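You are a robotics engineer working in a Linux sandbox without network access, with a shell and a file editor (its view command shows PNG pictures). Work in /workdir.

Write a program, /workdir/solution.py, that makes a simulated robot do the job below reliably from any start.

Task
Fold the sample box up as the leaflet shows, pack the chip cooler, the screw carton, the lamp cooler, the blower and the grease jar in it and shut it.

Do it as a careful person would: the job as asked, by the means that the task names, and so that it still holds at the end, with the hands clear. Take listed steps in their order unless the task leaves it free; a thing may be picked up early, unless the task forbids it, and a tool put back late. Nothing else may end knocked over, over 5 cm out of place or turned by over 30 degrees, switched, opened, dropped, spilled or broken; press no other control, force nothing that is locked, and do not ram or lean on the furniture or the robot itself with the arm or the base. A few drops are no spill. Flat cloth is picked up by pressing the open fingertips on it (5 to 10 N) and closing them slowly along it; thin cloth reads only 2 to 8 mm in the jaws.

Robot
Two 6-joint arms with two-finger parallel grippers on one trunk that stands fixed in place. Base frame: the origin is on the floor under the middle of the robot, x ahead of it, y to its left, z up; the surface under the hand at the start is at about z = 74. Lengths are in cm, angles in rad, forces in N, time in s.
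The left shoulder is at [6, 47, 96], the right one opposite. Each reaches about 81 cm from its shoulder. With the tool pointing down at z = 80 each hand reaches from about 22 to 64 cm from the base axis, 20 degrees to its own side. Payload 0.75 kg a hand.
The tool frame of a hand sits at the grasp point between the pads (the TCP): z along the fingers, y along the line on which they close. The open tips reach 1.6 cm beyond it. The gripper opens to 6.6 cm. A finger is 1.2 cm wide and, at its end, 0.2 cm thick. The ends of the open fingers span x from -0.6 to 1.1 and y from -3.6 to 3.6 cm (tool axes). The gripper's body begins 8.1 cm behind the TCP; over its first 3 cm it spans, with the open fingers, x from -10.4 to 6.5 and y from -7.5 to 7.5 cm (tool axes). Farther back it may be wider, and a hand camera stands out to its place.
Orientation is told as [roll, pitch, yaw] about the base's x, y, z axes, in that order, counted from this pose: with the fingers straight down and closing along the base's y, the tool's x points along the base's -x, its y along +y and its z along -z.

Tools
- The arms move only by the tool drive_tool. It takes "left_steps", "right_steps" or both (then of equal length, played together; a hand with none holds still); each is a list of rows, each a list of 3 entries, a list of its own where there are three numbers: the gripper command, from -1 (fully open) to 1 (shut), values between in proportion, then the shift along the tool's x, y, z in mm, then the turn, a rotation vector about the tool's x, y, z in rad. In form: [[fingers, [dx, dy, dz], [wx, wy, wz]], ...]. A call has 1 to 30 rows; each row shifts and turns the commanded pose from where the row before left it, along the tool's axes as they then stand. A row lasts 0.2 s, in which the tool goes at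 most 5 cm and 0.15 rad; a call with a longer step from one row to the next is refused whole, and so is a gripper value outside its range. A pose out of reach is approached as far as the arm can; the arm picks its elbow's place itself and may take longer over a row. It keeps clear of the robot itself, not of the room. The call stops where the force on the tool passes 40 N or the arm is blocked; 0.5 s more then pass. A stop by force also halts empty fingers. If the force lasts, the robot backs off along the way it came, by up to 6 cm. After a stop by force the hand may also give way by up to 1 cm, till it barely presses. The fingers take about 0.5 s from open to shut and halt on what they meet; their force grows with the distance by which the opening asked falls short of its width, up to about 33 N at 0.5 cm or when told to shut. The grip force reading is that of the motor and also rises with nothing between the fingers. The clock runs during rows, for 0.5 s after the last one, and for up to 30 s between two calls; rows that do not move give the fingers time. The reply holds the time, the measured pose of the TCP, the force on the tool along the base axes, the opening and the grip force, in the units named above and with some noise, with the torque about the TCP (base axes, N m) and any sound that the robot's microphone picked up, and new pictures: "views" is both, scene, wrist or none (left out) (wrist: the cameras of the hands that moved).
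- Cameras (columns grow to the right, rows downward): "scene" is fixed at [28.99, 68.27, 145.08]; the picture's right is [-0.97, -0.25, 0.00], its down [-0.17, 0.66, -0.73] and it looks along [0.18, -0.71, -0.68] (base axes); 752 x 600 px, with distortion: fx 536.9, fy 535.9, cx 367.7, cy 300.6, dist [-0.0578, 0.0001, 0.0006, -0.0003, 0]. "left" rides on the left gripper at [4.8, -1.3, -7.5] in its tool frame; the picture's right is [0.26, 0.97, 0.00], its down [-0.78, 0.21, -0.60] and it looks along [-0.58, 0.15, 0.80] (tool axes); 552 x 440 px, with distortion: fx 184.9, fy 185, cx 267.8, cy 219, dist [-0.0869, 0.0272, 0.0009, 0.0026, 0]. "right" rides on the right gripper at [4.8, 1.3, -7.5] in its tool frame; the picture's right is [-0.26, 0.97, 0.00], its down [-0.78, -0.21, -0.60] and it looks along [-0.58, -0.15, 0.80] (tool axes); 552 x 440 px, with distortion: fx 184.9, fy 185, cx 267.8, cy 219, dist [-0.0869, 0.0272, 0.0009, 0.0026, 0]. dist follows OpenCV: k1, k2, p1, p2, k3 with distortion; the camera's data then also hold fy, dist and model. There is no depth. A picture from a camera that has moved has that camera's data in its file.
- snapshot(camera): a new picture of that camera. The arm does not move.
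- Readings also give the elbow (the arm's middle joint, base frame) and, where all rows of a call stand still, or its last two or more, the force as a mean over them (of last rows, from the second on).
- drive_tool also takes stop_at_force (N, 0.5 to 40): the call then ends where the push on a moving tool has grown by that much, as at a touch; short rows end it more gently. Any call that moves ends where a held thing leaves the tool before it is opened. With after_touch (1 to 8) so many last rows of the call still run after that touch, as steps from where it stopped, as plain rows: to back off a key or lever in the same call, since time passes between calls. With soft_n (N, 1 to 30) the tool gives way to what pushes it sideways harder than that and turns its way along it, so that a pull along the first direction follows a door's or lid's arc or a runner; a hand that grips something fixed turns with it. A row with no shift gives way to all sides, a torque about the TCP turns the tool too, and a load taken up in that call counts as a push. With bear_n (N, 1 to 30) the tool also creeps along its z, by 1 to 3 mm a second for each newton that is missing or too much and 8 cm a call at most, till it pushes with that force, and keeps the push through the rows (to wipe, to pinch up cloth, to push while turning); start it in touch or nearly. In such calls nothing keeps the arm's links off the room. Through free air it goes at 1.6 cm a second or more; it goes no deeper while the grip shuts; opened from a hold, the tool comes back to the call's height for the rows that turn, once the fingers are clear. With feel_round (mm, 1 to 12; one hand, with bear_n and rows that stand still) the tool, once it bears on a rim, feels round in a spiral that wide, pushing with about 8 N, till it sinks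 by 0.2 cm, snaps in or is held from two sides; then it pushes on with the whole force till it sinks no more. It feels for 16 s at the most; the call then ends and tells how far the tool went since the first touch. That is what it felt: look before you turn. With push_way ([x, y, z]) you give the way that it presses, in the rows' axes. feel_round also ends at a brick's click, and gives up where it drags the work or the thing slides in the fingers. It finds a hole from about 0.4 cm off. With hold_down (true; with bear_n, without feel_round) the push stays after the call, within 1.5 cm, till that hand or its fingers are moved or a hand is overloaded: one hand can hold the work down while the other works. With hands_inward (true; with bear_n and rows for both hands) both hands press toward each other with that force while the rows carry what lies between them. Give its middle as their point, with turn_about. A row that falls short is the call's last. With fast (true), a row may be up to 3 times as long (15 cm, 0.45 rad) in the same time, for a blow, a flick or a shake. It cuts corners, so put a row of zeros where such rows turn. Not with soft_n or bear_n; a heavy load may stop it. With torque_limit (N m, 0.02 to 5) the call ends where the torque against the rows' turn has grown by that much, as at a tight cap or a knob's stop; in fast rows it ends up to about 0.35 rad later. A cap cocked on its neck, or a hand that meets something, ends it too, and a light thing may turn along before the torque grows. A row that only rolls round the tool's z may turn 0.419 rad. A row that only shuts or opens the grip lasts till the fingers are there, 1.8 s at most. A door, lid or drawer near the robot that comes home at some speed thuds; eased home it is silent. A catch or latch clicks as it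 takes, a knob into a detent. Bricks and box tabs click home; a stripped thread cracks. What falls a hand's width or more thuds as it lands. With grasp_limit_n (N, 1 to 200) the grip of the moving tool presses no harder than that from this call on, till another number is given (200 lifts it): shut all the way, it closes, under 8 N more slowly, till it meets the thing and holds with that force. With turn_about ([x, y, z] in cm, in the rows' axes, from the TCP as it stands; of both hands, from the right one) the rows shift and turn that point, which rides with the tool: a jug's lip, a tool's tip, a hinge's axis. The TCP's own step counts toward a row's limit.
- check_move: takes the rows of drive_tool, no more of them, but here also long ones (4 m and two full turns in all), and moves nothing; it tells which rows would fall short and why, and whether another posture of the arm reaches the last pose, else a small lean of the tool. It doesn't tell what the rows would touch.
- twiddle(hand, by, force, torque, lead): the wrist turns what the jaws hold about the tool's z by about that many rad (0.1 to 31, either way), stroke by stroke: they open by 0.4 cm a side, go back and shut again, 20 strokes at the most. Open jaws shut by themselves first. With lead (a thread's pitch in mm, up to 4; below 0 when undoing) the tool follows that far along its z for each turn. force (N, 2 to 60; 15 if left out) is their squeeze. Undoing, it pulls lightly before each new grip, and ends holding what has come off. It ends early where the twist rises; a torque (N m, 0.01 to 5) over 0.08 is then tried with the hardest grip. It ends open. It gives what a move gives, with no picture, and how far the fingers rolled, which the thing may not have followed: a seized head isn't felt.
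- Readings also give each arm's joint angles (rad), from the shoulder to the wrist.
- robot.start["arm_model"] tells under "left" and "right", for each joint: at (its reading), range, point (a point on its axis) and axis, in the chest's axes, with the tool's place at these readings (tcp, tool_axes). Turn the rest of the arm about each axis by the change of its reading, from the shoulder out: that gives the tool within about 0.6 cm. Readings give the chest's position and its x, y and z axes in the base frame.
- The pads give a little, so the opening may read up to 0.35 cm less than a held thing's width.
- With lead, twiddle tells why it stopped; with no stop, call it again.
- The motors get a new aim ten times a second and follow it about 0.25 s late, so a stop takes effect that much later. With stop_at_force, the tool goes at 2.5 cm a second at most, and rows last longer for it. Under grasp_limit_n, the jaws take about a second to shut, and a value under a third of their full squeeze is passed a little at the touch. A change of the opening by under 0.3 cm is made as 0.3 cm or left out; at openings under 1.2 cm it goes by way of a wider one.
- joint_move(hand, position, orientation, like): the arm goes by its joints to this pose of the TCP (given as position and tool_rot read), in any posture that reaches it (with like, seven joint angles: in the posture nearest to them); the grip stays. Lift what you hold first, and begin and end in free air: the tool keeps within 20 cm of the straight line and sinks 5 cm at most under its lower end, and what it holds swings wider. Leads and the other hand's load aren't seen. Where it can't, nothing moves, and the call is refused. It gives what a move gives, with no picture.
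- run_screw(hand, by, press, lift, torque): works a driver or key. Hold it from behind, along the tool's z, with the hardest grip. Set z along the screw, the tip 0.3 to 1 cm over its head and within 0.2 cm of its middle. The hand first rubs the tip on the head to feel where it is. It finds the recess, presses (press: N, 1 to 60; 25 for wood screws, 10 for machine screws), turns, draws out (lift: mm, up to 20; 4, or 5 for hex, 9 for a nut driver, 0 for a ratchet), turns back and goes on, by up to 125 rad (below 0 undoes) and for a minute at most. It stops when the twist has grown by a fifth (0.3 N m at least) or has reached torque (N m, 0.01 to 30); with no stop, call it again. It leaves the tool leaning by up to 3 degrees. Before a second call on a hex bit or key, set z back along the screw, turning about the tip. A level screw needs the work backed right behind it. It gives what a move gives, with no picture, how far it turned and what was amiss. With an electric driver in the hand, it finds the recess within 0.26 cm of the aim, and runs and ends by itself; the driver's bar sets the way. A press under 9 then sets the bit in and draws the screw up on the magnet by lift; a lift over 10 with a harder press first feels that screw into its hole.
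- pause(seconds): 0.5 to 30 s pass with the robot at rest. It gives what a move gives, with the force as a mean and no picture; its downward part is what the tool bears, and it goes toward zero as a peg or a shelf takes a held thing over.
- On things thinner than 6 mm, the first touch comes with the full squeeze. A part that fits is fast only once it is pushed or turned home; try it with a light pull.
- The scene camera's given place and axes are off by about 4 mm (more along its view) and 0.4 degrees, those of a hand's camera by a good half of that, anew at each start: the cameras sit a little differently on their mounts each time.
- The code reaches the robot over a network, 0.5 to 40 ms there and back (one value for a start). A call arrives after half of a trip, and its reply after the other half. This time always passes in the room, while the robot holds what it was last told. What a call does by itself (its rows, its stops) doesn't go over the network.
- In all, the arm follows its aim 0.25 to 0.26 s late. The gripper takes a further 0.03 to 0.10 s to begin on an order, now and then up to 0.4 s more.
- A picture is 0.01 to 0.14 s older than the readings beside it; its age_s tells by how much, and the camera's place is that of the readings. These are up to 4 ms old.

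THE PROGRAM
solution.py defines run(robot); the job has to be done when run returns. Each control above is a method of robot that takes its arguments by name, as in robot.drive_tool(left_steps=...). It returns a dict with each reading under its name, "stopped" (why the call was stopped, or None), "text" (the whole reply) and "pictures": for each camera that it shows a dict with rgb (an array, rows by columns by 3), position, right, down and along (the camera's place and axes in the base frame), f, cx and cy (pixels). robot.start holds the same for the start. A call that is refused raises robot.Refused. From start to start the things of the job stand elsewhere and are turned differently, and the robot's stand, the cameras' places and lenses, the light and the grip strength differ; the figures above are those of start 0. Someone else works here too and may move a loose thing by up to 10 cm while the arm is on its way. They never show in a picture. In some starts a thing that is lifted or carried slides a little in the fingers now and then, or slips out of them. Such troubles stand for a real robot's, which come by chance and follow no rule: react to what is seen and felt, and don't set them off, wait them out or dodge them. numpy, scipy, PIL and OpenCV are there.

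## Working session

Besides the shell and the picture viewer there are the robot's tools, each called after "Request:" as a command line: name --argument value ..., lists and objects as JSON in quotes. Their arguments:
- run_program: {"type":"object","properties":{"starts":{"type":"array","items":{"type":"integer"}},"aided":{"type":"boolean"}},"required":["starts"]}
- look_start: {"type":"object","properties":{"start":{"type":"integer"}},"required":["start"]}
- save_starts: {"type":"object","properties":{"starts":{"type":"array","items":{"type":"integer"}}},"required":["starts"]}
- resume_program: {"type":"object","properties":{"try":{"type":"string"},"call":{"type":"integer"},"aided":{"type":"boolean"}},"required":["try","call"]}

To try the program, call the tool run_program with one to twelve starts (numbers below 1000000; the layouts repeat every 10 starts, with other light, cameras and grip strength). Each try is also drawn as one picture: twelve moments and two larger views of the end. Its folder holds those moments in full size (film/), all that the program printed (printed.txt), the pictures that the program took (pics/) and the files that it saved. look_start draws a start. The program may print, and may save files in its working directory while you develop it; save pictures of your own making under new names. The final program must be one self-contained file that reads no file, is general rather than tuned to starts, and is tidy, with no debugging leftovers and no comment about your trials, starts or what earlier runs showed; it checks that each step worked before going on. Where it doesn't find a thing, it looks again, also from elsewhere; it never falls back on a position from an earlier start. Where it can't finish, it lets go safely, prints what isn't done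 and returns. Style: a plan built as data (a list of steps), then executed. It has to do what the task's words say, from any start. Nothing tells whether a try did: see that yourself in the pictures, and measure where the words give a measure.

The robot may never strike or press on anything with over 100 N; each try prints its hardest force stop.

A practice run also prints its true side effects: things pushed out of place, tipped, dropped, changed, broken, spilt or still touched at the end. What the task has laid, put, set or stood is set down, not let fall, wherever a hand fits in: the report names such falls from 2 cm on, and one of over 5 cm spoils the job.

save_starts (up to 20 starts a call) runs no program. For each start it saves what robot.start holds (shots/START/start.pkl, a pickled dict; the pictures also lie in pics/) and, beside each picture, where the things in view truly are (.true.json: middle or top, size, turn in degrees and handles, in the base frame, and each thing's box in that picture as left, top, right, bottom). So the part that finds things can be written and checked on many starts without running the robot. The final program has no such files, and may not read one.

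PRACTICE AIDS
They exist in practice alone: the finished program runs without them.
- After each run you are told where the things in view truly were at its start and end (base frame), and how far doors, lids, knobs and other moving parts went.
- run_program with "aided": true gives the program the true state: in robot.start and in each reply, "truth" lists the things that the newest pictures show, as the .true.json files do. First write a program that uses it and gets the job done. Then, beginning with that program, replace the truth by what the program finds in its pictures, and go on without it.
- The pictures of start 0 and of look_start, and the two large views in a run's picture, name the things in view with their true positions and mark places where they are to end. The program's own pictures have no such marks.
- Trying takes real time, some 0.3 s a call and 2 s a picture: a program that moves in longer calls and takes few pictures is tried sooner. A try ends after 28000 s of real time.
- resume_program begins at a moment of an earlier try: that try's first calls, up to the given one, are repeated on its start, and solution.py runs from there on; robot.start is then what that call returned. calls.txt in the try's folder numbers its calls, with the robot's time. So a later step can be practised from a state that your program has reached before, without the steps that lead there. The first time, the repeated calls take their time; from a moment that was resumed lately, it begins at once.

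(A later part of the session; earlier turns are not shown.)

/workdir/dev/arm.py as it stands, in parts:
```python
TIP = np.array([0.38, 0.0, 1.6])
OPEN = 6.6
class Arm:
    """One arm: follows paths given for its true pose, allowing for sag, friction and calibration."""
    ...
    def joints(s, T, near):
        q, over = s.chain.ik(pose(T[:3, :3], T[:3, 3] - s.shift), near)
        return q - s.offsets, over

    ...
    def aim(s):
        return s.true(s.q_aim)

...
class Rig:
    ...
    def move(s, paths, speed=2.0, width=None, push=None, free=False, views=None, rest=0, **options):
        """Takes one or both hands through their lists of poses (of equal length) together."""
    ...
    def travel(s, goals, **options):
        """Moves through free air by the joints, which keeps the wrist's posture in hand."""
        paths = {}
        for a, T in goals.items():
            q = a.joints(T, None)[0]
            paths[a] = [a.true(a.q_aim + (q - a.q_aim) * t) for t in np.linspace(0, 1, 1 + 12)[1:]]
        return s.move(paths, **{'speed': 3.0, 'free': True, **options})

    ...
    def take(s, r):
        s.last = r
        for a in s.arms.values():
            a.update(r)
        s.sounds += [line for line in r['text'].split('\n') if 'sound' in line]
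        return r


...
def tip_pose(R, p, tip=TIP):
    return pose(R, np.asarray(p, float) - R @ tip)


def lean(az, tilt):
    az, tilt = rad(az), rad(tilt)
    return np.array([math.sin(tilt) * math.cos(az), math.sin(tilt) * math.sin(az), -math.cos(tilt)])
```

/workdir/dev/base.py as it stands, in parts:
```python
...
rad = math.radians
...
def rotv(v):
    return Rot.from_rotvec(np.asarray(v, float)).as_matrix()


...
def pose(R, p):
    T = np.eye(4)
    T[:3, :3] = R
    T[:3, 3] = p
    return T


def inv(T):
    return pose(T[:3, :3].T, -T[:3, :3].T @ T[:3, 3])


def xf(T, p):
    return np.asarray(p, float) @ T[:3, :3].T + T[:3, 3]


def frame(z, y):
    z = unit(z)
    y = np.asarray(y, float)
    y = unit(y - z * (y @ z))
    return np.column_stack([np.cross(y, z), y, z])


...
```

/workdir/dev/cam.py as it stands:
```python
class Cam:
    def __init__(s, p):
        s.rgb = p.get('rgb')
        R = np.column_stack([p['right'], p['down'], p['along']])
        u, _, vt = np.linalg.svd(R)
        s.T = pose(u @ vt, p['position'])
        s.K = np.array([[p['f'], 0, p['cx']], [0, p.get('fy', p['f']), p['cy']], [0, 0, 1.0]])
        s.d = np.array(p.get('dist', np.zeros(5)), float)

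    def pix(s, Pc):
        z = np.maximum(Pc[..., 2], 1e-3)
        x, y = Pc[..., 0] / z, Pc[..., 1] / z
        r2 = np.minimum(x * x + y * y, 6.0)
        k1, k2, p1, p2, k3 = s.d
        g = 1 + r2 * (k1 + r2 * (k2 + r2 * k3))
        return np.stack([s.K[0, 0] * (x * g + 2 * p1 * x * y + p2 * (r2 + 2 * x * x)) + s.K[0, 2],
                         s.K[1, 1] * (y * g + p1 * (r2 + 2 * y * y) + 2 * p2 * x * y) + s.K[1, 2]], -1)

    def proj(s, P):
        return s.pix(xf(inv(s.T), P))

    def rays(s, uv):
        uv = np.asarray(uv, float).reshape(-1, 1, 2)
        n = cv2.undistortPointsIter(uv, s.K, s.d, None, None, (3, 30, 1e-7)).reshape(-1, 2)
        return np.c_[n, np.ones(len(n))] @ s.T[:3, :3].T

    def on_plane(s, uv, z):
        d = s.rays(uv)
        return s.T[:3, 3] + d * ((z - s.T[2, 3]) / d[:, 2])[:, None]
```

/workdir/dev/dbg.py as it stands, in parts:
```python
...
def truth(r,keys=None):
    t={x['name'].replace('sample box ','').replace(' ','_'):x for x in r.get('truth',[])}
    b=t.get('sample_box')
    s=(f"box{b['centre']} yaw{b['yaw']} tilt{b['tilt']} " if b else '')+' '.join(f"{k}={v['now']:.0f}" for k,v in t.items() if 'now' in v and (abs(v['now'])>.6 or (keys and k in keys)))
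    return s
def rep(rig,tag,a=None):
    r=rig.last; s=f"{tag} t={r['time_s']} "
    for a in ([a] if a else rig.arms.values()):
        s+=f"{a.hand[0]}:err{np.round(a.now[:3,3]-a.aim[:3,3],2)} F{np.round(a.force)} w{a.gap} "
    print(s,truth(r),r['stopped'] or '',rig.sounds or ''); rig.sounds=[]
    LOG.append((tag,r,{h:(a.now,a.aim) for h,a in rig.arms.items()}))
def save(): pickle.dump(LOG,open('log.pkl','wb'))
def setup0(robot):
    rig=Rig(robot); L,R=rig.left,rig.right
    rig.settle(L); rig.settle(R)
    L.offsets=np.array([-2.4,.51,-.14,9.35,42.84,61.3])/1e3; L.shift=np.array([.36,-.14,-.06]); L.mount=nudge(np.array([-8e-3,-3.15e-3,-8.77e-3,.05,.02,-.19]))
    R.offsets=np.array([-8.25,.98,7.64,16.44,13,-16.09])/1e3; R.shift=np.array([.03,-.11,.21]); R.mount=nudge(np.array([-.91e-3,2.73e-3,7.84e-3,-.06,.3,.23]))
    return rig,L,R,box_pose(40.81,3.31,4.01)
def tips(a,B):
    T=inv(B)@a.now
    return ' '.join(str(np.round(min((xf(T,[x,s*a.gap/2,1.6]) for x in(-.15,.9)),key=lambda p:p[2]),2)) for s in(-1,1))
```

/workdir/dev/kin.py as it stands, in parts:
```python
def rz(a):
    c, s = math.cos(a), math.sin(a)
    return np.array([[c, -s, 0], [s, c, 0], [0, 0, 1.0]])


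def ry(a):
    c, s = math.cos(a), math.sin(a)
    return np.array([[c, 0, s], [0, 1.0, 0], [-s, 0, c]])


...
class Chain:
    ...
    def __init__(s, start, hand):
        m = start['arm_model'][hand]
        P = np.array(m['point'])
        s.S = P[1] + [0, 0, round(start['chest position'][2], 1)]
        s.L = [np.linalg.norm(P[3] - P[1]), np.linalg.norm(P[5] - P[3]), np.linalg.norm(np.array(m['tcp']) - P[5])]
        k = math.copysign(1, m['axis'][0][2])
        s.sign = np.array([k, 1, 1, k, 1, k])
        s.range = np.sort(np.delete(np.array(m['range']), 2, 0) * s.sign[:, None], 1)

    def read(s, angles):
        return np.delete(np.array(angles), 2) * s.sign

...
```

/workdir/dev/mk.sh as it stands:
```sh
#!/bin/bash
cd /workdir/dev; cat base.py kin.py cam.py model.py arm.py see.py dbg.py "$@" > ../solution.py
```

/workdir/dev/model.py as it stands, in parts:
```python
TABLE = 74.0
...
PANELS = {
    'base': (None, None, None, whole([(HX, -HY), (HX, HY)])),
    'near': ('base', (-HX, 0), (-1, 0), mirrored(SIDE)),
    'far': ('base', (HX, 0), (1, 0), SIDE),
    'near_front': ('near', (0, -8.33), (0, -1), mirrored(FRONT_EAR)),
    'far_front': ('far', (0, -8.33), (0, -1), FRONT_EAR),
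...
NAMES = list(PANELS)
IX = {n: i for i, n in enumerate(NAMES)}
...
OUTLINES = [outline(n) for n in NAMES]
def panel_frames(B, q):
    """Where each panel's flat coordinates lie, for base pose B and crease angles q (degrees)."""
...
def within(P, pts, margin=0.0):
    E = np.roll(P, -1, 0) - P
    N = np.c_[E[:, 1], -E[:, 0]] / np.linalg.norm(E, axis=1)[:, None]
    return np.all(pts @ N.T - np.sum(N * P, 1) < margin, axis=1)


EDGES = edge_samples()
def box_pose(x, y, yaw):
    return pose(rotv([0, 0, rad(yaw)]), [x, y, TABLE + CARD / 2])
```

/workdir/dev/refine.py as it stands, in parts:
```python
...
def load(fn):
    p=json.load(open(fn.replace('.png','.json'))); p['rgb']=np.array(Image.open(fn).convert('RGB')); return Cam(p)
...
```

```bash
cd /workdir/dev; cat > room.py <<'EOF'
STAND_X, STAND_Z = 18.3, 83.3


def hand_boxes(side):
    """The hand behind its fingers as boxes in the tool frame: rail, camera, drive housing, wrist."""
    return np.array([[[-2.5, -7.5, -9.5], [2.0, 7.5, -7.0]],
                     [[2.0, -1.4 * side - 1, -9.0], [6.4, -1.4 * side + 1, -6.8]],
                     [[-11.5, -2.3, -12.5], [-2.0, 2.3, -8.5]],
                     [[-3.0, -3.2, -22.0], [3.0, 3.2, -9.5]]])


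def hand_points(side):
    return np.array([lo + (hi - lo) * np.array(k) / 2 for lo, hi in hand_boxes(side) for k in np.ndindex(3, 3, 3)])


def body_gap(T, side, P):
    """How far points stay from the hand's body."""
    Q = xf(inv(T), P)[:, None]
    lo, hi = hand_boxes(side).transpose(1, 0, 2)
    return np.linalg.norm(np.maximum(np.maximum(lo - Q, Q - hi), 0), axis=2).min()


def finger_gap(T, gap, P):
    """About how far points stay from the fingers; below zero they are inside one."""
    x, y, z = xf(inv(T), P).T
    back = 1.6 - z
    return np.max([-back, back - 9, gap / 2 - np.abs(y), 0.94 * (np.abs(y) - gap / 2 - np.minimum(0.2 + 0.36 * back, 2.4)),
                   0.96 * (np.abs(x - 0.38) - np.minimum(0.53 + 0.3 * back, 2.5))], 0).min()


def panel_points(pitch=1.0):
    out = [np.c_[EDGES[:, :3]]]
    for i, P in enumerate(OUTLINES):
        G = np.stack(np.meshgrid(*[np.arange(a + pitch / 2, b, pitch) for a, b in zip(P.min(0), P.max(0))]), -1).reshape(-1, 2)
        G = G[within(P, G)]
        out.append(np.c_[np.full(len(G), i), G])
    return np.vstack(out)


SKIN = panel_points()


def skin(F, without=()):
    """Points all over the box for panel frames F, leaving out the named panels."""
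    S = SKIN[~np.isin(SKIN[:, 0], [IX[n] for n in without])]
    M = F[S[:, 0].astype(int)]
    return M[:, :3, 0] * S[:, 1:2] + M[:, :3, 1] * S[:, 2:3] + M[:, :3, 3]


def short_of(value, wanted, unit=1.0):
    return max(0.0, (wanted - value) / unit) ** 2


def strain(arm, T, things=None):
    """How awkward a pose is for an arm: about 1 for each limit that it comes near."""
    q, over = arm.joints(T, None)
    P = xf(T, hand_points(arm.side))
    cost = short_of(-over, 9, 3) + short_of(q[4], 0.4, 0.15) + short_of(1.9, q[4], 0.15) + short_of(1.1, q[1], 0.07)
    cost += short_of(2.7, abs(q[5]), 0.2) + short_of(1.6, abs(q[3]), 0.6) + short_of(P[:, 2].min() - TABLE, 2.5, 1)
    cost += short_of(np.maximum(P[:, 0] - STAND_X, P[:, 2] - STAND_Z).min(), 3, 1)
    if things is not None:
        cost += short_of(body_gap(T, arm.side, things), 2, 1)
    return cost


def crease(F, name, at):
    """Frame on a crease: x runs out along the flat flap, z is the normal of the panel it hangs on."""
    parent, p, d, _ = PANELS[name]
    return F[IX[parent]] @ pose(rz(math.atan2(d[1], d[0])), (p[0], at, 0) if d[0] else (at, p[1], 0))


def astride(H, u, w, lean, gap, slant, flip, finger=-1):
    """Tool pose with the jaws across a crease, the inner (-1) or outer (1) fingertip at (u, w).

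    The tool leans inward by lean and slants along the crease by slant, in degrees."""
    R = ry(-rad(lean)) @ rotv([rad(slant), 0, 0]) @ frame([0, 0, -1], [flip, 0, 0])
    corner = TIP[0] - 0.53 * np.clip(R[2, 0] * 15, -1, 1)
    return H @ tip_pose(R, [u, 0, w], np.array([corner, finger * flip * gap / 2, TIP[2]]))
EOF
cat > an12.py <<'EOF'
for f in ['base','kin','cam','model','arm','room']: exec(open(f+'.py').read())
import pickle
st=pickle.load(open('../shots/0/start.pkl','rb')); L,R=Arm(st,'left'),Arm(st,'right')
def best(a,B,name,ats):
    F=panel_frames(B,np.zeros(15)); out=[]
    for at in ats:
      H=crease(F,name,at)
      for flip in (1,-1):
        for s0 in range(-30,31,10):
          for s1 in (s0-15,s0,s0+15):
            c=max(strain(a,astride(H,-.8,0,p,6,s0+(s1-s0)*p/45,flip)) for p in (0,15,30,45))+(s0/25)**2+((s1-s0)/30)**2
            out.append((round(c,1),at,flip,s0,s1))
    return min(out)
for p in [(41,3.5,0),(40,10,0),(41,14,0),(41,18,0),(41,10,15),(42,14,15),(41,14,-15)]:
    B=box_pose(*p); print(p)
    for a in (L,R):
        print('  ',a.hand,*[(n,best(a,B,n,ats)) for n,ats in [('far',(-6,0,6)),('near',(-6,0,6)),('inner',(-7,0,7))]+([('far_wing',(23,)),('near_wing',(23,)),('tuck',(0,))] if a is L else [])])
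EOF
python3 an12.py | sed 's/np.float64//g'
```

```text
(41, 3.5, 0)
   left ('far', ((2.9), 6, 1, -30, -15)) ('near', ((0.2), 6, -1, 10, 10)) ('inner', ((34.4), -7, -1, 20, 20)) ('far_wing', ((0.3), 23, 1, 0, 0)) ('near_wing', (0.0, 23, -1, 0, 0)) ('tuck', (0.0, 0, 1, 0, 0))
   right ('far', ((7.3), -6, 1, 30, 15)) ('near', ((0.6), -6, 1, -10, -25)) ('inner', ((0.7), -7, -1, 10, 25))
(40, 10, 0)
   left ('far', ((0.7), 6, -1, -10, -10)) ('near', ((1.3), 0, -1, 0, 0)) ('inner', ((3.9), -7, -1, 30, 30)) ('far_wing', ((0.3), 23, 1, 0, 15)) ('near_wing', ((0.4), 23, -1, 0, 0)) ('tuck', (0.0, 0, 1, 0, 0))
   right ('far', ((33.3), -6, 1, 30, 30)) ('near', ((2.3), -6, 1, -20, -35)) ('inner', ((5.1), -7, -1, 20, 35))
(41, 14, 0)
   left ('far', ((0.7), 6, -1, -10, 5)) ('near', ((0.0), 0, -1, 0, 0)) ('inner', ((1.6), -7, -1, 20, 5)) ('far_wing', ((0.4), 23, 1, 0, 15)) ('near_wing', (0.0, 23, -1, 0, 0)) ('tuck', (0.0, 0, 1, 0, 0))
   right ('far', ((41.8), -6, 1, 30, 30)) ('near', ((5.5), -6, 1, -30, -45)) ('inner', ((18.7), -7, -1, 30, 45))
(41, 18, 0)
   left ('far', ((0.2), 6, 1, 0, 0)) ('near', ((0.0), -6, 1, 0, 0)) ('inner', ((0.4), -7, -1, 10, -5)) ('far_wing', ((0.7), 23, 1, 0, 15)) ('near_wing', ((0.0), 23, -1, 0, 0)) ('tuck', (0.0, 0, 1, 0, 0))
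   right ('far', ((50.7), -6, 1, 30, 30)) ('near', ((9.6), -6, 1, -30, -45)) ('inner', ((49.5), -7, -1, 20, 35))
(41, 10, 15)
   left ('far', (0.2, 6, 1, -10, -10)) ('near', (0.2, 0, -1, 0, 15)) ('inner', ((30.3), -7, 1, 10, 10)) ('far_wing', (0.2, 23, 1, 10, 10)) ('near_wing', ((12.7), 23, -1, 0, 0)) ('tuck', (0.0, 0, 1, 0, 0))
   right ('far', ((50.5), -6, 1, 30, 30)) ('near', ((6.4), -6, 1, -30, -45)) ('inner', ((2.1), -7, -1, 20, 35))
(42, 14, 15)
   left ('far', ((0.1), 6, 1, 0, 0)) ('near', (0.0, 0, -1, 0, 0)) ('inner', ((7.8), -7, 1, 30, 30)) ('far_wing', ((0.2), 23, 1, 10, 10)) ('near_wing', ((11.8), 23, -1, -20, -20)) ('tuck', (0.0, 0, 1, 0, 0))
   right ('far', ((63.7), -6, 1, 30, 30)) ('near', ((16.6), -6, 1, -30, -45)) ('inner', ((5.7), -7, -1, 20, 35))
(41, 14, -15)
   left ('far', ((2.7), 6, 1, -20, -35)) ('near', ((0.0), 0, -1, 0, 0)) ('inner', ((0.2), -7, -1, 10, 10)) ('far_wing', ((1.0), 23, -1, 0, -15)) ('near_wing', (0.0, 23, -1, 0, 0)) ('tuck', (0.0, 0, 1, 0, 0))
   right ('far', ((13.9), -6, 1, 30, 30)) ('near', ((7.5), -6, 1, -20, -35)) ('inner', ((53.6), 0, -1, 20, 35))
```

```bash
cd /workdir/dev; sed -i 's/see.py dbg.py/see.py room.py dbg.py/' mk.sh; cat >> dbg.py <<'EOF'
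def tbox(rig,off=(-.49,-.19)):
    r=rig.robot.snapshot(camera='scene') if 'sample box' not in [t['name'] for t in rig.last.get('truth',[])] else rig.last
    b=[t for t in r['truth'] if t['name']=='sample box'][0]
    return box_pose(b['centre'][0]+off[0],b['centre'][1]+off[1],b['yaw'])
def poke(a,p,tilt,roll=0):
    az=math.degrees(math.atan2(*(np.array(p)-a.chain.S)[1::-1]))
    return tip_pose(frame(lean(az,tilt),lean(az+90+roll,90)),p)
def park(rig,*arms): rig.travel({a:tip_pose(frame(lean(0,0),[0,1,0]),[36,40*a.side,95]) for a in arms})
def up(rig,arms,h=6,**k): return rig.move({a:pose(a.aim[:3,:3],a.aim[:3,3]+[0,0,h]) for a in arms},push={a:[0,0,0] for a in arms},**k)
EOF
cat > e10.py <<'EOF'
def run(robot):
    rig,L,R,B=setup0(robot)
    p0=np.array([40.81,3.31,4.01]); p1=np.array([41,17.5,0])
    def at(t,z): 
        Bt=box_pose(*(p0+(p1-p0)*t)); return {L:poke(L,xf(Bt,[0,22,z]),5),R:poke(R,xf(Bt,[-2,-16.5,z]),20)}
    rig.travel(at(0,8),width=0); rig.move(at(0,1.2),free=True); rig.move(at(0,.14),speed=.5); rep(rig,'touch')
    rig.move(at(0,.1),push={L:[0,0,-7],R:[0,0,-7]}); rep(rig,'press')
    for t in (.25,.5,.75,1):
        rig.move(at(t,.1),speed=1,views='scene' if t==1 else None); rep(rig,f'drag{t}')
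    up(rig,(L,R)); park(rig,R); B=tbox(rig); F=panel_frames(B,np.zeros(15)); a=L
    def rp(t): rep(rig,t,a); print('    ',tips(a,H),rig.last[a.hand+'_grip_force'])
    H=crease(F,'far',6); G=lambda u,w,phi,gap:astride(H,u,w,phi,gap,0,1)
    rig.travel({a:G(-.9,8,-2.5,6.6)},width=OPEN)
    rig.move({a:G(-.9,1.2,-2.5,6.6)},free=True); rig.move({a:G(-.9,.14,-2.5,6.6)},speed=.4); rp('touch')
    rig.move({a:G(-.9,.1,-2.5,6.6)},push={a:[0,0,-15]}); rp('press')
    rig.move({a:G(-.9,.1,-2.5,5.8)},width=5.8); rp('w')
    for phi in (5,15,25,35,45):
        rig.move({a:G(-.8,0.1,phi,5.8)},width=0,speed=.8,grasp_limit_n=8,views='both' if phi==45 else None); rp(f'phi{phi}')
        if a.gap<4.5: break
    rig.move({a:G(-.8,0.1,45,6.6)},width=6.6); rp('open')
    rig.move({a:[G(-1.2,1,20,6.6),G(-1.2,1,-2,6.6)]},push={a:[0,0,0]},views='both'); rp('back')
    save()
EOF
./mk.sh e10.py
```

```text
(no output)
```

Request:
run_program --starts '[0]' --aided true

```text
start 0: the program ran to its end; ended at 34 s after 20 calls; force stops 0; side effects: none; picture: runs/018_start0/film.png
truly, at the start (base frame, cm): sample box middle [41.3, 3.5, 74.1], turned 4.0 degrees; chip cooler middle [34.8, -24.4, 75.2], turned -83.0 degrees; sample box inside top [41.3, 3.7, 74.3], turned 4.0 degrees; screw carton middle [39.9, -33.1, 75.1], turned -101.0 degrees; lamp cooler middle [47.6, -24.3, 75.2], turned -84.0 degrees; blower middle [55.8, -20.5, 75.0], turned -103.0 degrees; grease jar middle [53.2, -37.1, 75.4], turned -64.0 degrees; sample box left side middle [28.6, 2.6, 74.1], turned to 0.0 degrees (shut 90.0, open 0.0); sample box front wall middle [42.1, -7.7, 74.1], turned to -0.0 degrees (shut 90.0, open 0.0); sample box left front ear middle [29.4, -8.6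, 74.1], turned to -0.0 degrees (shut 90.0, open 0.0); sample box back wall middle [40.6, 14.7, 74.1], turned to -0.0 degrees (shut 90.0, open 0.0); sample box left back ear middle [27.9, 13.8, 74.1], turned to 0.0 degrees (shut 90.0, open 0.0); sample box wall top middle [42.3, -10.6, 74.1], turned to -0.0 degrees (shut 90.0, open 0.0); sample box inner wall middle [42.5, -13.4, 74.1], turned to -0.0 degrees (shut 90.0, open 0.0); sample box right side middle [54.0, 4.4, 74.1], turned to 0.0 degrees (shut 90.0, open 0.0); sample box right front ear middle [54.8, -6.9, 74.1], turned to -0.0 degrees (shut 90.0, open 0.0)
truly, at the end (base frame, cm): sample box middle [41.0, 6.7, 74.2], turned 4.0 degrees; chip cooler middle [34.8, -24.4, 75.2], turned -83.0 degrees; sample box inside top [41.0, 6.8, 74.3], turned 4.0 degrees; screw carton middle [39.9, -33.1, 75.1], turned -101.0 degrees; lamp cooler middle [47.6, -24.3, 75.2], turned -84.0 degrees; blower middle [55.8, -20.5, 75.0], turned -103.0 degrees; grease jar middle [53.2, -37.1, 75.4], turned -64.0 degrees; sample box right side middle [53.7, 7.5, 74.2], turned to 0.5 degrees (shut 90.0, open 0.0); sample box right back ear middle [53.0, 18.6, 74.2], turned to 0.0 degrees (shut 90.0, open 0.0); sample box back wall middle [40.3, 17.9, 74.2], turned to 0.0 degrees (shut 90.0, open 0.0); sample box right front ear middle [54.4, -3.7, 74.2], turned to 0.1 degrees (shut 90.0, open 0.0); sample box right lid wing middle [51.3, 29.6, 74.2], turned to 0.0 degrees (shut 90.0, open 0.0); sample box lid middle [39.6, 28.5, 74.2], turned to -0.0 degrees (shut 90.0, open 0.0); sample box front wall middle [41.8, -4.5, 74.2], turned to 0.1 degrees (shut 90.0, open 0.0); sample box wall top middle [41.9, -7.4, 74.2], turned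 to 0.4 degrees (shut 90.0, open 0.0); sample box inner wall middle [42.1, -10.3, 74.2], turned to 0.3 degrees (shut 90.0, open 0.0)
truly, parts that move: sample box left side turns from 90 (shut) to 0 (open) degrees: 0 at the start, 0 to 0 on the way, 0 at the end; sample box front wall turns from 90 (shut) to 0 (open) degrees: -0 at the start, -0 to 0.1 on the way, 0.1 at the end; sample box left front ear turns from 90 (shut) to 0 (open) degrees: -0 at the start, -0 to -0 on the way, 0 at the end; sample box back wall turns from 90 (shut) to 0 (open) degrees: -0 at the start, -0 to -0 on the way, 0 at the end; sample box left back ear turns from 90 (shut) to 0 (open) degrees: 0 at the start, 0 to 0 on the way, 0 at the end; sample box wall top turns from 90 (shut) to 0 (open) degrees: -0 at the start, -0.1 to 0.4 on the way, 0.4 at the end; sample box inner wall turns from 90 (shut) to 0 (open) degrees: -0 at the start, -0 to 0.3 on the way, 0.3 at the end; sample box right side turns from 90 (shut) to 0 (open) degrees: 0 at the start, 0 to 0.5 on the way, 0.5 at the end
touch t=6.8 l:err[-0.07  0.1   0.02] F[ 2. -0.  8.] w0.0 r:err[-0.03 -0.01  0.19] F[ 0. -2.  8.] w0.0  box[41.3, 3.5, 74.2] yaw4.0 tilt0   
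press t=7.5 l:err[-0.06  0.09  0.03] F[ 6. -5. 18.] w0.0 r:err[-0.03 -0.01  0.19] F[ 1.  0. 13.] w0.0  box[41.3, 3.5, 74.2] yaw4.0 tilt0   
drag0.25 t=8.9 l:err[-0.32 -0.31  0.06] F[10. -9. -2.] w0.0 r:err[ 0.55 -1.09  0.23] F[ -8. -18.  18.] w0.0  box[41.4, 4.0, 74.2] yaw4.0 tilt0   
drag0.5 t=10.2 l:err[-0.4  -0.29  0.05] F[ 8. -7. -2.] w0.0 r:err[ 0.78 -1.17  0.21] F[ -6. -19.  17.] w0.0  box[41.4, 4.9, 74.2] yaw4.0 tilt0   
drag0.75 t=11.5 l:err[-0.21 -0.41  0.04] F[ 9. -7.  0.] w0.0 r:err[ 0.83 -1.14  0.23] F[ -6. -18.  16.] w0.0  box[41.5, 5.7, 74.2] yaw4.0 tilt0   
drag1 t=12.8 l:err[-0.25 -0.41  0.04] F[10. -7.  0.] w0.0 r:err[ 0.8  -1.17  0.24] F[ -6. -19.  15.] w0.0  box[41.5, 6.6, 74.1] yaw3.0 tilt0   
touch t=26.0 l:err[-0.24  0.08 -0.01] F[-5.  4. 10.] w6.52  box[41.4, 6.7, 74.2] yaw3.0 tilt0   
     [-1.1  -0.44  0.15] [ 5.41 -0.43 -0.18] 0.0
press t=26.7 l:err[-0.25  0.04 -0.04] F[-17.  11.  22.] w6.52  box[41.4, 6.7, 74.2] yaw3.0 tilt0   
     [-1.11 -0.46  0.07] [ 5.4  -0.48 -0.24] 0.0
w t=27.9 l:err[0.06 0.12 0.02] F[ 25. -16.   6.] w6.0  box[41.3, 6.7, 74.1] yaw3.0 tilt0   
     [-0.93  0.63  0.12] [ 5.07  0.63 -0.12] 4.6
phi5 t=29.9 l:err[-0.69  0.14 -0.07] F[ 15. -10.  10.] w4.48  box[41.2, 6.7, 74.1] yaw4.0 tilt0   
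     [-0.87  0.68  0.14] [3.6  0.71 0.42] 0.9
open t=31.8 l:err[-0.75  0.42  0.  ] F[ 5. -4. 12.] w6.44  box[41.0, 6.7, 74.1] yaw4.0 tilt0   
     [-1.73  0.67  0.19] [3.07 1.29 4.44] 0.0
back t=33.9 l:err[-0.07  0.09 -0.18] F[-21.  15.   3.] w6.6  box[41.0, 6.7, 74.2] yaw4.0 tilt0   
     [-1.26 -0.42  0.81] [ 5.33 -0.44  0.6 ] 0.1
```

```bash
cd /workdir/dev; cat > e11.py <<'EOF'
def run(robot):
    rig,L,R,B=setup0(robot); a=L
    def rp(t):
        T=inv(H)@a.now; i,o=[xf(T,[.38,s*flip*a.gap/2,1.6]) for s in(-1,1)]
        print(f"{t:7s} in{np.round(i,2)} out{np.round(o,2)} gap{a.gap} g{rig.last[a.hand+'_grip_force']} F{np.round(a.force)}",truth(rig.last)[30:],rig.last['stopped'] or '')
    for name,at,Lf,flip,lim in (('far_wing',23,4.32,1,None),('tuck',0,4.3,1,6)):
        F=panel_frames(tbox(rig),np.zeros(15))
        H=crease(F,name,at); G=lambda u,w,phi,gap:astride(H,u,w,phi,gap,0,flip)
        rig.travel({a:G(-1.4,8,-2.5,6.3)},width=6.3)
        rig.move({a:G(-1.4,1.2,-2.5,6.3)},free=True); rig.move({a:G(-1.4,.14,-2.5,6.3)},speed=.4,views='wrist'); rp('touch')
        rig.move({a:G(-1.4,.1,-2.5,6.3)},push={a:[0,0,-15]}); rp('press')
        rig.move({a:G(-1.4,.1,-2.5,5.8)},width=5.8); rp('w')
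        rig.move({a:G(-1.4,.1,-2.5,5.5)},width=5.5,views='wrist'); rp('w')
        for phi in (0,2,5,10,15,20,25,30,35,40,45):
            if lim: rig.move({a:G(-1.4,0.1,phi,5.6)},width=0,speed=.8,grasp_limit_n=lim)
            else:
                w=5.5 if phi<20 else 5.2; rig.move({a:G(-1.4,0.1,phi,w)},width=w,speed=.8)
            rp(f'phi{phi}')
            if a.gap<4.5: break
        rig.move({a:G(-1.4,0.1,phi,6.6)},width=6.6,grasp_limit_n=200,views='both'); rp('open')
        rig.move({a:[G(-1.4,1,phi/2,6.6),G(-1.4,8,0,6.6)]},push={a:[0,0,0]},views='both'); rp('back')
    save()
EOF
./mk.sh e11.py
```

```text
(no output)
```

Request:
run_program --starts '[0]' --aided true

```text
start 0: the program ran to its end; ended at 42 s after 34 calls; force stops 1, the hardest at 48 N; side effects: none; picture: runs/019_start0/film.png
truly, at the start (base frame, cm): sample box middle [41.3, 3.5, 74.1], turned 4.0 degrees; chip cooler middle [34.8, -24.4, 75.2], turned -83.0 degrees; sample box inside top [41.3, 3.7, 74.3], turned 4.0 degrees; screw carton middle [39.9, -33.1, 75.1], turned -101.0 degrees; lamp cooler middle [47.6, -24.3, 75.2], turned -84.0 degrees; blower middle [55.8, -20.5, 75.0], turned -103.0 degrees; grease jar middle [53.2, -37.1, 75.4], turned -64.0 degrees; sample box left side middle [28.6, 2.6, 74.1], turned to 0.0 degrees (shut 90.0, open 0.0); sample box front wall middle [42.1, -7.7, 74.1], turned to -0.0 degrees (shut 90.0, open 0.0); sample box left front ear middle [29.4, -8.6, 74.1], turned to -0.0 degrees (shut 90.0, open 0.0); sample box back wall middle [40.6, 14.7, 74.1], turned to -0.0 degrees (shut 90.0, open 0.0); sample box left back ear middle [27.9, 13.8, 74.1], turned to 0.0 degrees (shut 90.0, open 0.0); sample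 box wall top middle [42.3, -10.6, 74.1], turned to -0.0 degrees (shut 90.0, open 0.0); sample box inner wall middle [42.5, -13.4, 74.1], turned to -0.0 degrees (shut 90.0, open 0.0); sample box right side middle [54.0, 4.4, 74.1], turned to 0.0 degrees (shut 90.0, open 0.0); sample box right front ear middle [54.8, -6.9, 74.1], turned to -0.0 degrees (shut 90.0, open 0.0)
truly, at the end (base frame, cm): sample box middle [41.1, 3.6, 74.2], turned 5.0 degrees; chip cooler middle [34.8, -24.4, 75.2], turned -83.0 degrees; sample box inside top [41.1, 3.8, 74.3], turned 5.0 degrees; screw carton middle [39.9, -33.1, 75.1], turned -101.0 degrees; lamp cooler middle [47.6, -24.3, 75.2], turned -84.0 degrees; blower middle [55.8, -20.5, 75.0], turned -103.0 degrees; grease jar middle [53.2, -37.1, 75.4], turned -64.0 degrees; sample box lid flap middle [38.5, 35.7, 74.2], turned to 2.1 degrees (shut 90.0, open 0.0); sample box lid middle [39.3, 25.5, 74.1], turned to 0.0 degrees (shut 90.0, open 0.0); sample box right lid wing middle [50.9, 26.8, 74.2], turned to 0.1 degrees (shut 90.0, open 0.0); sample box left lid wing middle [27.6, 24.8, 74.2], turned to 0.3 degrees (shut 90.0, open 0.0); sample box back wall middle [40.2, 14.8, 74.2], turned to -0.0 degrees (shut 90.0, open 0.0); sample box right back ear middle [52.9, 15.8, 74.2], turned to 0.0 degrees (shut 90.0, open 0.0); sample box left back ear middle [27.5, 13.7, 74.2], turned to 0.0 degrees (shut 90.0, open 0.0); sample box right side middle [53.8, 4.7, 74.2], turned to 0.0 degrees (shut 90.0, open 0.0); sample box left side middle [28.5, 2.6, 74.2], turned to -0.0 degrees (shut 90.0, open 0.0)
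truly, parts that move: sample box left side turns from 90 (shut) to 0 (open) degrees: 0 at the start, 0 to 0 on the way, -0 at the end; sample box front wall turns from 90 (shut) to 0 (open) degrees: -0 at the start, -0 to -0 on the way, -0 at the end; sample box left front ear turns from 90 (shut) to 0 (open) degrees: -0 at the start, -0 to -0 on the way, -0 at the end; sample box back wall turns from 90 (shut) to 0 (open) degrees: -0 at the start, -0 to -0 on the way, -0 at the end; sample box left back ear turns from 90 (shut) to 0 (open) degrees: 0 at the start, 0 to 0 on the way, 0 at the end; sample box wall top turns from 90 (shut) to 0 (open) degrees: -0 at the start, -0 to -0 on the way, -0 at the end; sample box inner wall turns from 90 (shut) to 0 (open) degrees: -0 at the start, -0 to -0 on the way, -0 at the end; sample box right side turns from 90 (shut) to 0 (open) degrees: 0 at the start, 0 to 0 on the way, 0 at the end
1 F[ 4. -3. 21.] lt0  
w       in[-1.56  0.08  0.09] out[ 4.31  0.09 -0.17] gap5.88 g0.8 F[15. -5.  5.] lt0  
w       in[-1.49  0.11  0.09] out[ 4.15  0.12 -0.15] gap5.64 g5.8 F[20. -7.  4.] lt0  
phi0    in[-1.55  0.13  0.1 ] out[4.09 0.15 0.08] gap5.64 g5.0 F[19. -7.  4.] lt0 right_lid_wing=3 
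phi2    in[-1.58  0.14  0.12] out[4.06 0.17 0.29] gap5.64 g4.7 F[19. -6.  4.] lt0 right_lid_wing=6 
phi5    in[-1.63  0.17  0.11] out[3.95 0.21 0.53] gap5.6 g4.1 F[19. -6.  4.] lt0 right_lid_wing=9 
phi10   in[-1.73  0.19  0.12] out[3.6  0.3  0.96] gap5.4 g0.1 F[16. -6.  6.] lt0  
phi15   in[-1.76  0.17  0.14] out[3.45 0.32 1.4 ] gap5.36 g0.0 F[17. -7.  4.] lt0  
phi20   in[-1.89  0.23  0.14] out[3.18 0.43 1.87] gap5.36 g0.0 F[15. -6.  5.] lt0  
phi25   in[-1.9   0.21  0.16] out[3.   0.42 2.32] gap5.36 g0.0 F[11. -5.  8.] lt0  
phi30   in[-1.89  0.18  0.19] out[2.8  0.45 2.77] gap5.36 g0.1 F[ 8. -4.  8.] lt0  
phi35   in[-1.9   0.18  0.23] out[2.34 0.45 3.08] gap5.12 g0.0 F[5. 1. 5.] lt0  
phi40   in[-1.93  0.13  0.15] out[2.08 0.44 3.33] gap5.12 g0.1 F[ 2.  4. 22.] lt0  
phi45   in[-1.93  0.11  0.16] out[1.77 0.38 3.62] gap5.08 g0.0 F[ 1.  3. 25.] lt0  
open    in[-2.02  0.14  0.24] out[2.66 0.51 4.58] gap6.4 g0.1 F[1. 3. 7.] lt0  
back    in[-1.43  0.01  7.86] out[5.13 0.01 7.85] gap6.56 g0.0 F[-15.   6.   1.] lt0  
touch   in[-1.43  0.02  0.14] out[ 4.84  0.03 -0.15] gap6.28 g0.0 F[ 0. -2.  8.] lt0  
press   in[-1.42  0.01  0.08] out[ 4.85  0.02 -0.21] gap6.28 g0.0 F[ 4. -3. 21.] lt0  
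w       in[-1.34  0.04  0.08] out[ 4.41  0.04 -0.17] gap5.76 g0.3 F[-8.  4. 18.] lt0  
w       in[-1.36  0.04  0.08] out[ 4.39  0.04 -0.17] gap5.76 g9.1 F[-7.  6. 20.] lt0  
phi0    in[-1.33  0.04  0.07] out[4.39 0.05 0.07] gap5.72 g8.1 F[-7.  4. 16.] lt0 lid_flap=4 
phi2    in[-1.36  0.04  0.08] out[4.35 0.05 0.26] gap5.72 g7.8 F[-7.  5. 18.] lt0 lid_flap=6 
phi5    in[-1.36  0.03  0.07] out[4.31 0.04 0.53] gap5.68 g7.0 F[-7.  7. 19.] lt0 lid_flap=10 
phi10   in[-1.38  0.02  0.11] out[4.22 0.04 1.05] gap5.68 g6.1 F[-8.  9. 20.] lt0 lid_flap=16 
phi15   in[-1.29  0.08  0.11] out[2.64 0.18 1.06] gap4.04 g0.0 F[-5.  3. 15.] lt0 lid_flap=2 
open    in[-1.    0.09  0.29] out[4.64 0.21 1.8 ] gap5.84 g0.1 F[-9.  5.  2.] lt0 lid_flap=2 stopped in row 1 (left hand): the force on the tool passed its limit at 48 N (the readings are from after the stop); the commanded pose is now the measured one
back    in[-1.67 -0.18  8.35] out[ 4.93 -0.18  8.3 ] gap6.6 g0.0 F[ 8. -4. -5.] lt0 lid_flap=2
```

```bash
cd /workdir; cat $(ls -d runs/*_start0 | tail -1)/printed.txt | head -22
```

```text
touch   in[-1.55  0.03  0.13] out[ 4.72  0.02 -0.18] gap6.28 g0.1 F[-3.  0.  7.] lt0  
press   in[-1.49  0.02  0.05] out[ 4.75  0.01 -0.24] gap6.24 g0.1 F[ 4. -3. 21.] lt0  
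w       in[-1.56  0.08  0.09] out[ 4.31  0.09 -0.17] gap5.88 g0.8 F[15. -5.  5.] lt0  
w       in[-1.49  0.11  0.09] out[ 4.15  0.12 -0.15] gap5.64 g5.8 F[20. -7.  4.] lt0  
phi0    in[-1.55  0.13  0.1 ] out[4.09 0.15 0.08] gap5.64 g5.0 F[19. -7.  4.] lt0 right_lid_wing=3 
phi2    in[-1.58  0.14  0.12] out[4.06 0.17 0.29] gap5.64 g4.7 F[19. -6.  4.] lt0 right_lid_wing=6 
phi5    in[-1.63  0.17  0.11] out[3.95 0.21 0.53] gap5.6 g4.1 F[19. -6.  4.] lt0 right_lid_wing=9 
phi10   in[-1.73  0.19  0.12] out[3.6  0.3  0.96] gap5.4 g0.1 F[16. -6.  6.] lt0  
phi15   in[-1.76  0.17  0.14] out[3.45 0.32 1.4 ] gap5.36 g0.0 F[17. -7.  4.] lt0  
phi20   in[-1.89  0.23  0.14] out[3.18 0.43 1.87] gap5.36 g0.0 F[15. -6.  5.] lt0  
phi25   in[-1.9   0.21  0.16] out[3.   0.42 2.32] gap5.36 g0.0 F[11. -5.  8.] lt0  
phi30   in[-1.89  0.18  0.19] out[2.8  0.45 2.77] gap5.36 g0.1 F[ 8. -4.  8.] lt0  
phi35   in[-1.9   0.18  0.23] out[2.34 0.45 3.08] gap5.12 g0.0 F[5. 1. 5.] lt0  
phi40   in[-1.93  0.13  0.15] out[2.08 0.44 3.33] gap5.12 g0.1 F[ 2.  4. 22.] lt0  
phi45   in[-1.93  0.11  0.16] out[1.77 0.38 3.62] gap5.08 g0.0 F[ 1.  3. 25.] lt0  
open    in[-2.02  0.14  0.24] out[2.66 0.51 4.58] gap6.4 g0.1 F[1. 3. 7.] lt0  
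back    in[-1.43  0.01  7.86] out[5.13 0.01 7.85] gap6.56 g0.0 F[-15.   6.   1.] lt0  
touch   in[-1.43  0.02  0.14] out[ 4.84  0.03 -0.15] gap6.28 g0.0 F[ 0. -2.  8.] lt0  
press   in[-1.42  0.01  0.08] out[ 4.85  0.02 -0.21] gap6.28 g0.0 F[ 4. -3. 21.] lt0  
w       in[-1.34  0.04  0.08] out[ 4.41  0.04 -0.17] gap5.76 g0.3 F[-8.  4. 18.] lt0  
w       in[-1.36  0.04  0.08] out[ 4.39  0.04 -0.17] gap5.76 g9.1 F[-7.  6. 20.] lt0  
phi0    in[-1.33  0.04  0.07] out[4.39 0.05 0.07] gap5.72 g8.1 F[-7.  4. 16.] lt0 lid_flap=4 
```

```bash
cd /workdir/dev; cat >> dbg.py <<'EOF'
TN={'near':'left side','far':'right side','near_front':'left front ear','far_front':'right front ear','near_back':'left back ear','far_back':'right back ear','front':'front wall','rim':'wall top','inner':'inner wall','back':'back wall','lid':'lid','near_wing':'left lid wing','far_wing':'right lid wing','tuck':'lid flap'}
TQ=np.zeros(15)
def tq(r):
    for t in r.get('truth',[]):
        for k,v in TN.items():
            if t['name']=='sample box '+v: TQ[IX[k]]=t['now']
    return TQ
def angles(r): return ' '.join(f"{n}={v:.0f}" for n,v in zip(NAMES,tq(r)) if abs(v)>1)
EOF
cat > e12.py <<'EOF'
def run(robot):
    rig,L,R,B=setup0(robot); a=L
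    def rp(t):
        T=inv(H)@a.now; i,o=[xf(T,[.38,s*flip*a.gap/2,1.6])[::2] for s in(-1,1)]
        print(f"{t:6s} {np.round(i,2)} {np.round(o,2)} gap{a.gap} g{rig.last[a.hand+'_grip_force']} F{np.round(a.force)}",angles(rig.last),rig.last['stopped'] or '')
    for name,at,Lf,flip in (('tuck',0,4.3,1),):
        F=panel_frames(tbox(rig),np.zeros(15))
        H=crease(F,name,at); G=lambda u,w,phi,gap:astride(H,u,w,phi,gap,0,flip)
        rig.travel({a:G(-1.8,8,-2.5,6.6)},width=6.6)
        for phis in ((5,15,25,30),(10,20,30,40,45),(10,20,30,40)):
            th=rad(tq(rig.last)[IX[name]]); e=Lf*math.cos(th)+.14*math.sin(th); u=max(e+.45-6.6,-2.5); w=e-u
            rig.move({a:G(u,1.,-2.5,6.6)},free=True); rig.move({a:G(u,.14,-2.5,6.6)},speed=.4,views='wrist'); rp('touch')
            rig.move({a:G(u,.1,-2.5,6.6)},push={a:[0,0,-18]})
            rig.move({a:G(u,.1,-2.5,w)},width=0,grasp_limit_n=11,rest=3); rp('w')
            for phi in phis:
                rig.move({a:G(u,0.1,phi,a.gap)},speed=.8,views='both' if phi==phis[-1] else None); rp(f'phi{phi}')
                if a.gap<2: break
            rig.move({a:G(u,0.3,phi,a.gap)},push={a:[0,0,0]})
            rig.move({a:G(u,0.6,phi,6.6)},width=6.6); rp('open')
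            rig.move({a:[G(u,1,phi/2,6.6),G(u,1.5,0,6.6)]},views='both'); rp('back')
    rig.take(robot.pause(seconds=20)); rp('pause')
    save()
EOF
./mk.sh e12.py
```

```text
(no output)
```

Request:
run_program --starts '[0]' --aided true

```text
start 0: the program ran to its end; ended at 66 s after 35 calls; force stops 0; side effects: none; picture: runs/020_start0/film.png
truly, at the start (base frame, cm): sample box middle [41.3, 3.5, 74.1], turned 4.0 degrees; chip cooler middle [34.8, -24.4, 75.2], turned -83.0 degrees; sample box inside top [41.3, 3.7, 74.3], turned 4.0 degrees; screw carton middle [39.9, -33.1, 75.1], turned -101.0 degrees; lamp cooler middle [47.6, -24.3, 75.2], turned -84.0 degrees; blower middle [55.8, -20.5, 75.0], turned -103.0 degrees; grease jar middle [53.2, -37.1, 75.4], turned -64.0 degrees; sample box left side middle [28.6, 2.6, 74.1], turned to 0.0 degrees (shut 90.0, open 0.0); sample box front wall middle [42.1, -7.7, 74.1], turned to -0.0 degrees (shut 90.0, open 0.0); sample box left front ear middle [29.4, -8.6, 74.1], turned to -0.0 degrees (shut 90.0, open 0.0); sample box back wall middle [40.6, 14.7, 74.1], turned to -0.0 degrees (shut 90.0, open 0.0); sample box left back ear middle [27.9, 13.8, 74.1], turned to 0.0 degrees (shut 90.0, open 0.0); sample box wall top middle [42.3, -10.6, 74.1], turned to -0.0 degrees (shut 90.0, open 0.0); sample box inner wall middle [42.5, -13.4, 74.1], turned to -0.0 degrees (shut 90.0, open 0.0); sample box right side middle [54.0, 4.4, 74.1], turned to 0.0 degrees (shut 90.0, open 0.0); sample box right front ear middle [54.8, -6.9, 74.1], turned to -0.0 degrees (shut 90.0, open 0.0)
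truly, at the end (base frame, cm): sample box middle [41.3, 3.2, 74.2], turned 4.0 degrees; chip cooler middle [34.8, -24.4, 75.2], turned -83.0 degrees; sample box inside top [41.3, 3.3, 74.3], turned 4.0 degrees; screw carton middle [39.9, -33.1, 75.1], turned -101.0 degrees; lamp cooler middle [47.6, -24.3, 75.2], turned -84.0 degrees; blower middle [55.8, -20.5, 75.0], turned -103.0 degrees; grease jar middle [53.2, -37.1, 75.4], turned -64.0 degrees; sample box lid flap middle [39.1, 35.0, 75.2], turned to 28.2 degrees (shut 90.0, open 0.0); sample box lid middle [39.8, 25.0, 74.1], turned to 0.0 degrees (shut 90.0, open 0.0); sample box right lid wing middle [51.4, 26.2, 74.2], turned to 0.1 degrees (shut 90.0, open 0.0); sample box left lid wing middle [28.1, 24.5, 74.2], turned to 0.1 degrees (shut 90.0, open 0.0); sample box back wall middle [40.5, 14.4, 74.2], turned to -0.0 degrees (shut 90.0, open 0.0); sample box right back ear middle [53.2, 15.2, 74.2], turned to -0.0 degrees (shut 90.0, open 0.0); sample box left back ear middle [27.9, 13.4, 74.2], turned to 0.0 degrees (shut 90.0, open 0.0); sample box right side middle [54.0, 4.1, 74.2], turned to 0.0 degrees (shut 90.0, open 0.0); sample box left side middle [28.6, 2.2, 74.2], turned to 0.0 degrees (shut 90.0, open 0.0)
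truly, parts that move: sample box left side turns from 90 (shut) to 0 (open) degrees: 0 at the start, 0 to 0 on the way, 0 at the end; sample box front wall turns from 90 (shut) to 0 (open) degrees: -0 at the start, -0 to -0 on the way, -0 at the end; sample box left front ear turns from 90 (shut) to 0 (open) degrees: -0 at the start, -0 to -0 on the way, -0 at the end; sample box back wall turns from 90 (shut) to 0 (open) degrees: -0 at the start, -0.1 to -0 on the way, -0 at the end; sample box left back ear turns from 90 (shut) to 0 (open) degrees: 0 at the start, 0 to 0 on the way, 0 at the end; sample box wall top turns from 90 (shut) to 0 (open) degrees: -0 at the start, -0 to -0 on the way, -0 at the end; sample box inner wall turns from 90 (shut) to 0 (open) degrees: -0 at the start, -0 to -0 on the way, -0 at the end; sample box right side turns from 90 (shut) to 0 (open) degrees: 0 at the start, 0 to 0 on the way, 0 at the end
touch  [-1.85  0.12] [ 4.74 -0.17] gap6.6 g0.1 F[ 2. -2.  5.]  
w      [-1.83  0.04] [ 4.32 -0.2 ] gap6.16 g9.2 F[-2.  2. 20.]  
phi5   [-1.85  0.07] [4.25 0.58] gap6.12 g8.6 F[-7.  5. 20.] tuck=11 
phi15  [-1.64  0.12] [2.18 1.01] gap3.92 g0.3 F[-2. -1. 16.]  
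phi25  [-1.5   0.13] [0.13 0.79] gap1.76 g0.1 F[-2.  7. 19.]  
open   [-1.88  0.5 ] [4.07 3.27] gap6.56 g0.0 F[10. -7. -8.]  
back   [-1.92  1.49] [4.64 1.51] gap6.56 g0.0 F[11. -4. -6.]  
touch  [-1.87  0.1 ] [ 4.68 -0.19] gap6.56 g0.1 F[-1. -1.  9.]  
w      [-1.89  0.06] [ 4.38 -0.21] gap6.28 g9.8 F[-2.  2. 20.]  
phi10  [-1.89  0.08] [4.19 1.07] gap6.16 g8.9 F[-9.  8. 21.] tuck=17 
phi20  [-1.81  0.12] [1.88 1.3 ] gap3.88 g0.1 F[-1.  3. 17.] tuck=3 
phi30  [-1.64  0.16] [-0.64  0.66] gap1.12 g0.2 F[ 2.  4. 16.] tuck=3 
open   [-2.04  0.47] [3.65 3.73] gap6.56 g0.1 F[10. -8. -7.] tuck=3 
back   [-1.91  1.56] [4.65 1.57] gap6.56 g0.2 F[10. -5. -7.] tuck=3 
touch  [-1.9   0.11] [ 4.65 -0.19] gap6.56 g0.0 F[ 3. -1.  5.] tuck=3 
w      [-1.88  0.06] [ 4.48 -0.2 ] gap6.36 g9.0 F[ 1.  2. 20.] tuck=3 
phi10  [-1.88  0.09] [4.28 1.07] gap6.24 g9.6 F[-6.  7. 20.] tuck=21 
phi20  [-1.91  0.12] [3.83 2.01] gap6.04 g9.9 F[-5. 12. 25.] tuck=35 
phi30  [-1.95  0.14] [3.21 2.79] gap5.8 g8.9 F[-4. 17. 29.] tuck=48 
phi40  [-1.96  0.15] [2.44 3.35] gap5.44 g8.5 F[-2. 20. 34.] tuck=62 
open   [-1.76  0.43] [3.25 4.73] gap6.6 g0.0 F[10. -9. -8.] tuck=28 
back   [-1.89  1.51] [4.71 1.56] gap6.6 g0.0 F[12. -5. -7.] tuck=28 
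pause  [-1.85  1.69] [4.75 1.67] gap6.6 g0.0 F[ 4. -2. -4.] tuck=28
```

```bash
cd /workdir; cat $(ls -d runs/*_start0 | tail -1)/printed.txt | head -10
```

```text
touch  [-1.85  0.12] [ 4.74 -0.17] gap6.6 g0.1 F[ 2. -2.  5.]  
w      [-1.83  0.04] [ 4.32 -0.2 ] gap6.16 g9.2 F[-2.  2. 20.]  
phi5   [-1.85  0.07] [4.25 0.58] gap6.12 g8.6 F[-7.  5. 20.] tuck=11 
phi15  [-1.64  0.12] [2.18 1.01] gap3.92 g0.3 F[-2. -1. 16.]  
phi25  [-1.5   0.13] [0.13 0.79] gap1.76 g0.1 F[-2.  7. 19.]  
open   [-1.88  0.5 ] [4.07 3.27] gap6.56 g0.0 F[10. -7. -8.]  
back   [-1.92  1.49] [4.64 1.51] gap6.56 g0.0 F[11. -4. -6.]  
touch  [-1.87  0.1 ] [ 4.68 -0.19] gap6.56 g0.1 F[-1. -1.  9.]  
w      [-1.89  0.06] [ 4.38 -0.21] gap6.28 g9.8 F[-2.  2. 20.]  
phi10  [-1.89  0.08] [4.19 1.07] gap6.16 g8.9 F[-9.  8. 21.] tuck=17 
```

```bash
cd /workdir/dev; tail -4 ../runs/020_start0/calls.txt | cut -c1-200; python3 - <<'EOF'
import pickle
st=pickle.load(open('../shots/0/start.pkl','rb'))
s=open('dbg.py').read()
s=s.replace("def setup0(robot):\n","MODEL=%r\ndef setup0(robot):\n    robot.start.setdefault('arm_model',MODEL); robot.start.setdefault('chest position',[0,0,96.0])\n"%(st['arm_model'],))
open('dbg.py','w').write(s)
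EOF
cat > e13.py <<'EOF'
def run(robot):
    rig,L,R,B=setup0(robot); a=L; a.width=a.gap
    def rp(t):
        T=inv(H)@a.now; i,o=[xf(T,[.38,s*flip*a.gap/2,1.6])[::2] for s in(-1,1)]
        print(f"{t:6s} {np.round(i,2)} {np.round(o,2)} gap{a.gap} g{rig.last[a.hand+'_grip_force']} F{np.round(a.force)}",angles(rig.last),rig.last['stopped'] or '')
    name,at,Lf,flip='tuck',0,4.3,1
    F=panel_frames(box_pose(40.81,3.01,4),np.zeros(15))
    H=crease(F,name,at); G=lambda u,w,phi,gap:astride(H,u,w,phi,gap,0,flip)
    u=-1.5
    rig.move({a:G(u,1.,-2.5,6.6)},free=True); rig.move({a:G(u,.14,-2.5,6.6)},speed=.4,views='wrist'); rp('touch')
    rig.move({a:G(u,.1,-2.5,6.6)},push={a:[0,0,-14]})
    rig.move({a:G(u,.1,-2.5,5.4)},width=0,grasp_limit_n=11,rest=3); rp('w')
    for phi in (10,20,30,40):
        rig.move({a:G(u,0.1,phi,a.gap-.3)},speed=.8); rp(f'phi{phi}')
    def release(u,phi):
        rig.move({a:G(u,0.3,phi,a.gap)},push={a:[0,0,0]})
        rig.move({a:G(u,0.5,phi,6.6)},width=6.6); rig.move({a:G(u,1.,0,6.6)},rest=5,views='both'); rp('rest')
    release(u,40)
    for phi,hold in ((0,0),(0,15),(20,0),(40,0),(40,15)):
        u=-.2
        rig.move({a:G(u,.5,0,6.6)},free=True); rig.move({a:G(u,.1,0,6.6)},speed=.4);rig.move({a:G(u,.1,0,6.6)},push={a:[0,0,-10]})
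        rig.move({a:[G(u,.1,0,g) for g in (5,4,3,2,1,.28)]},width=[5,4,3,2,1,0],grasp_limit_n=15,rest=3); rp('shut')
        if phi: rig.move({a:G(u,.1,phi,.28)},speed=.8,rest=2)
        if hold: rig.take(robot.pause(seconds=hold))
        rp('bent'); release(u,phi)
    save()
EOF
./mk.sh e13.py
```

```text
32 42.0 s drive_tool
33 43.2 s drive_tool
34 45.4 s drive_tool
35 65.9 s pause
```

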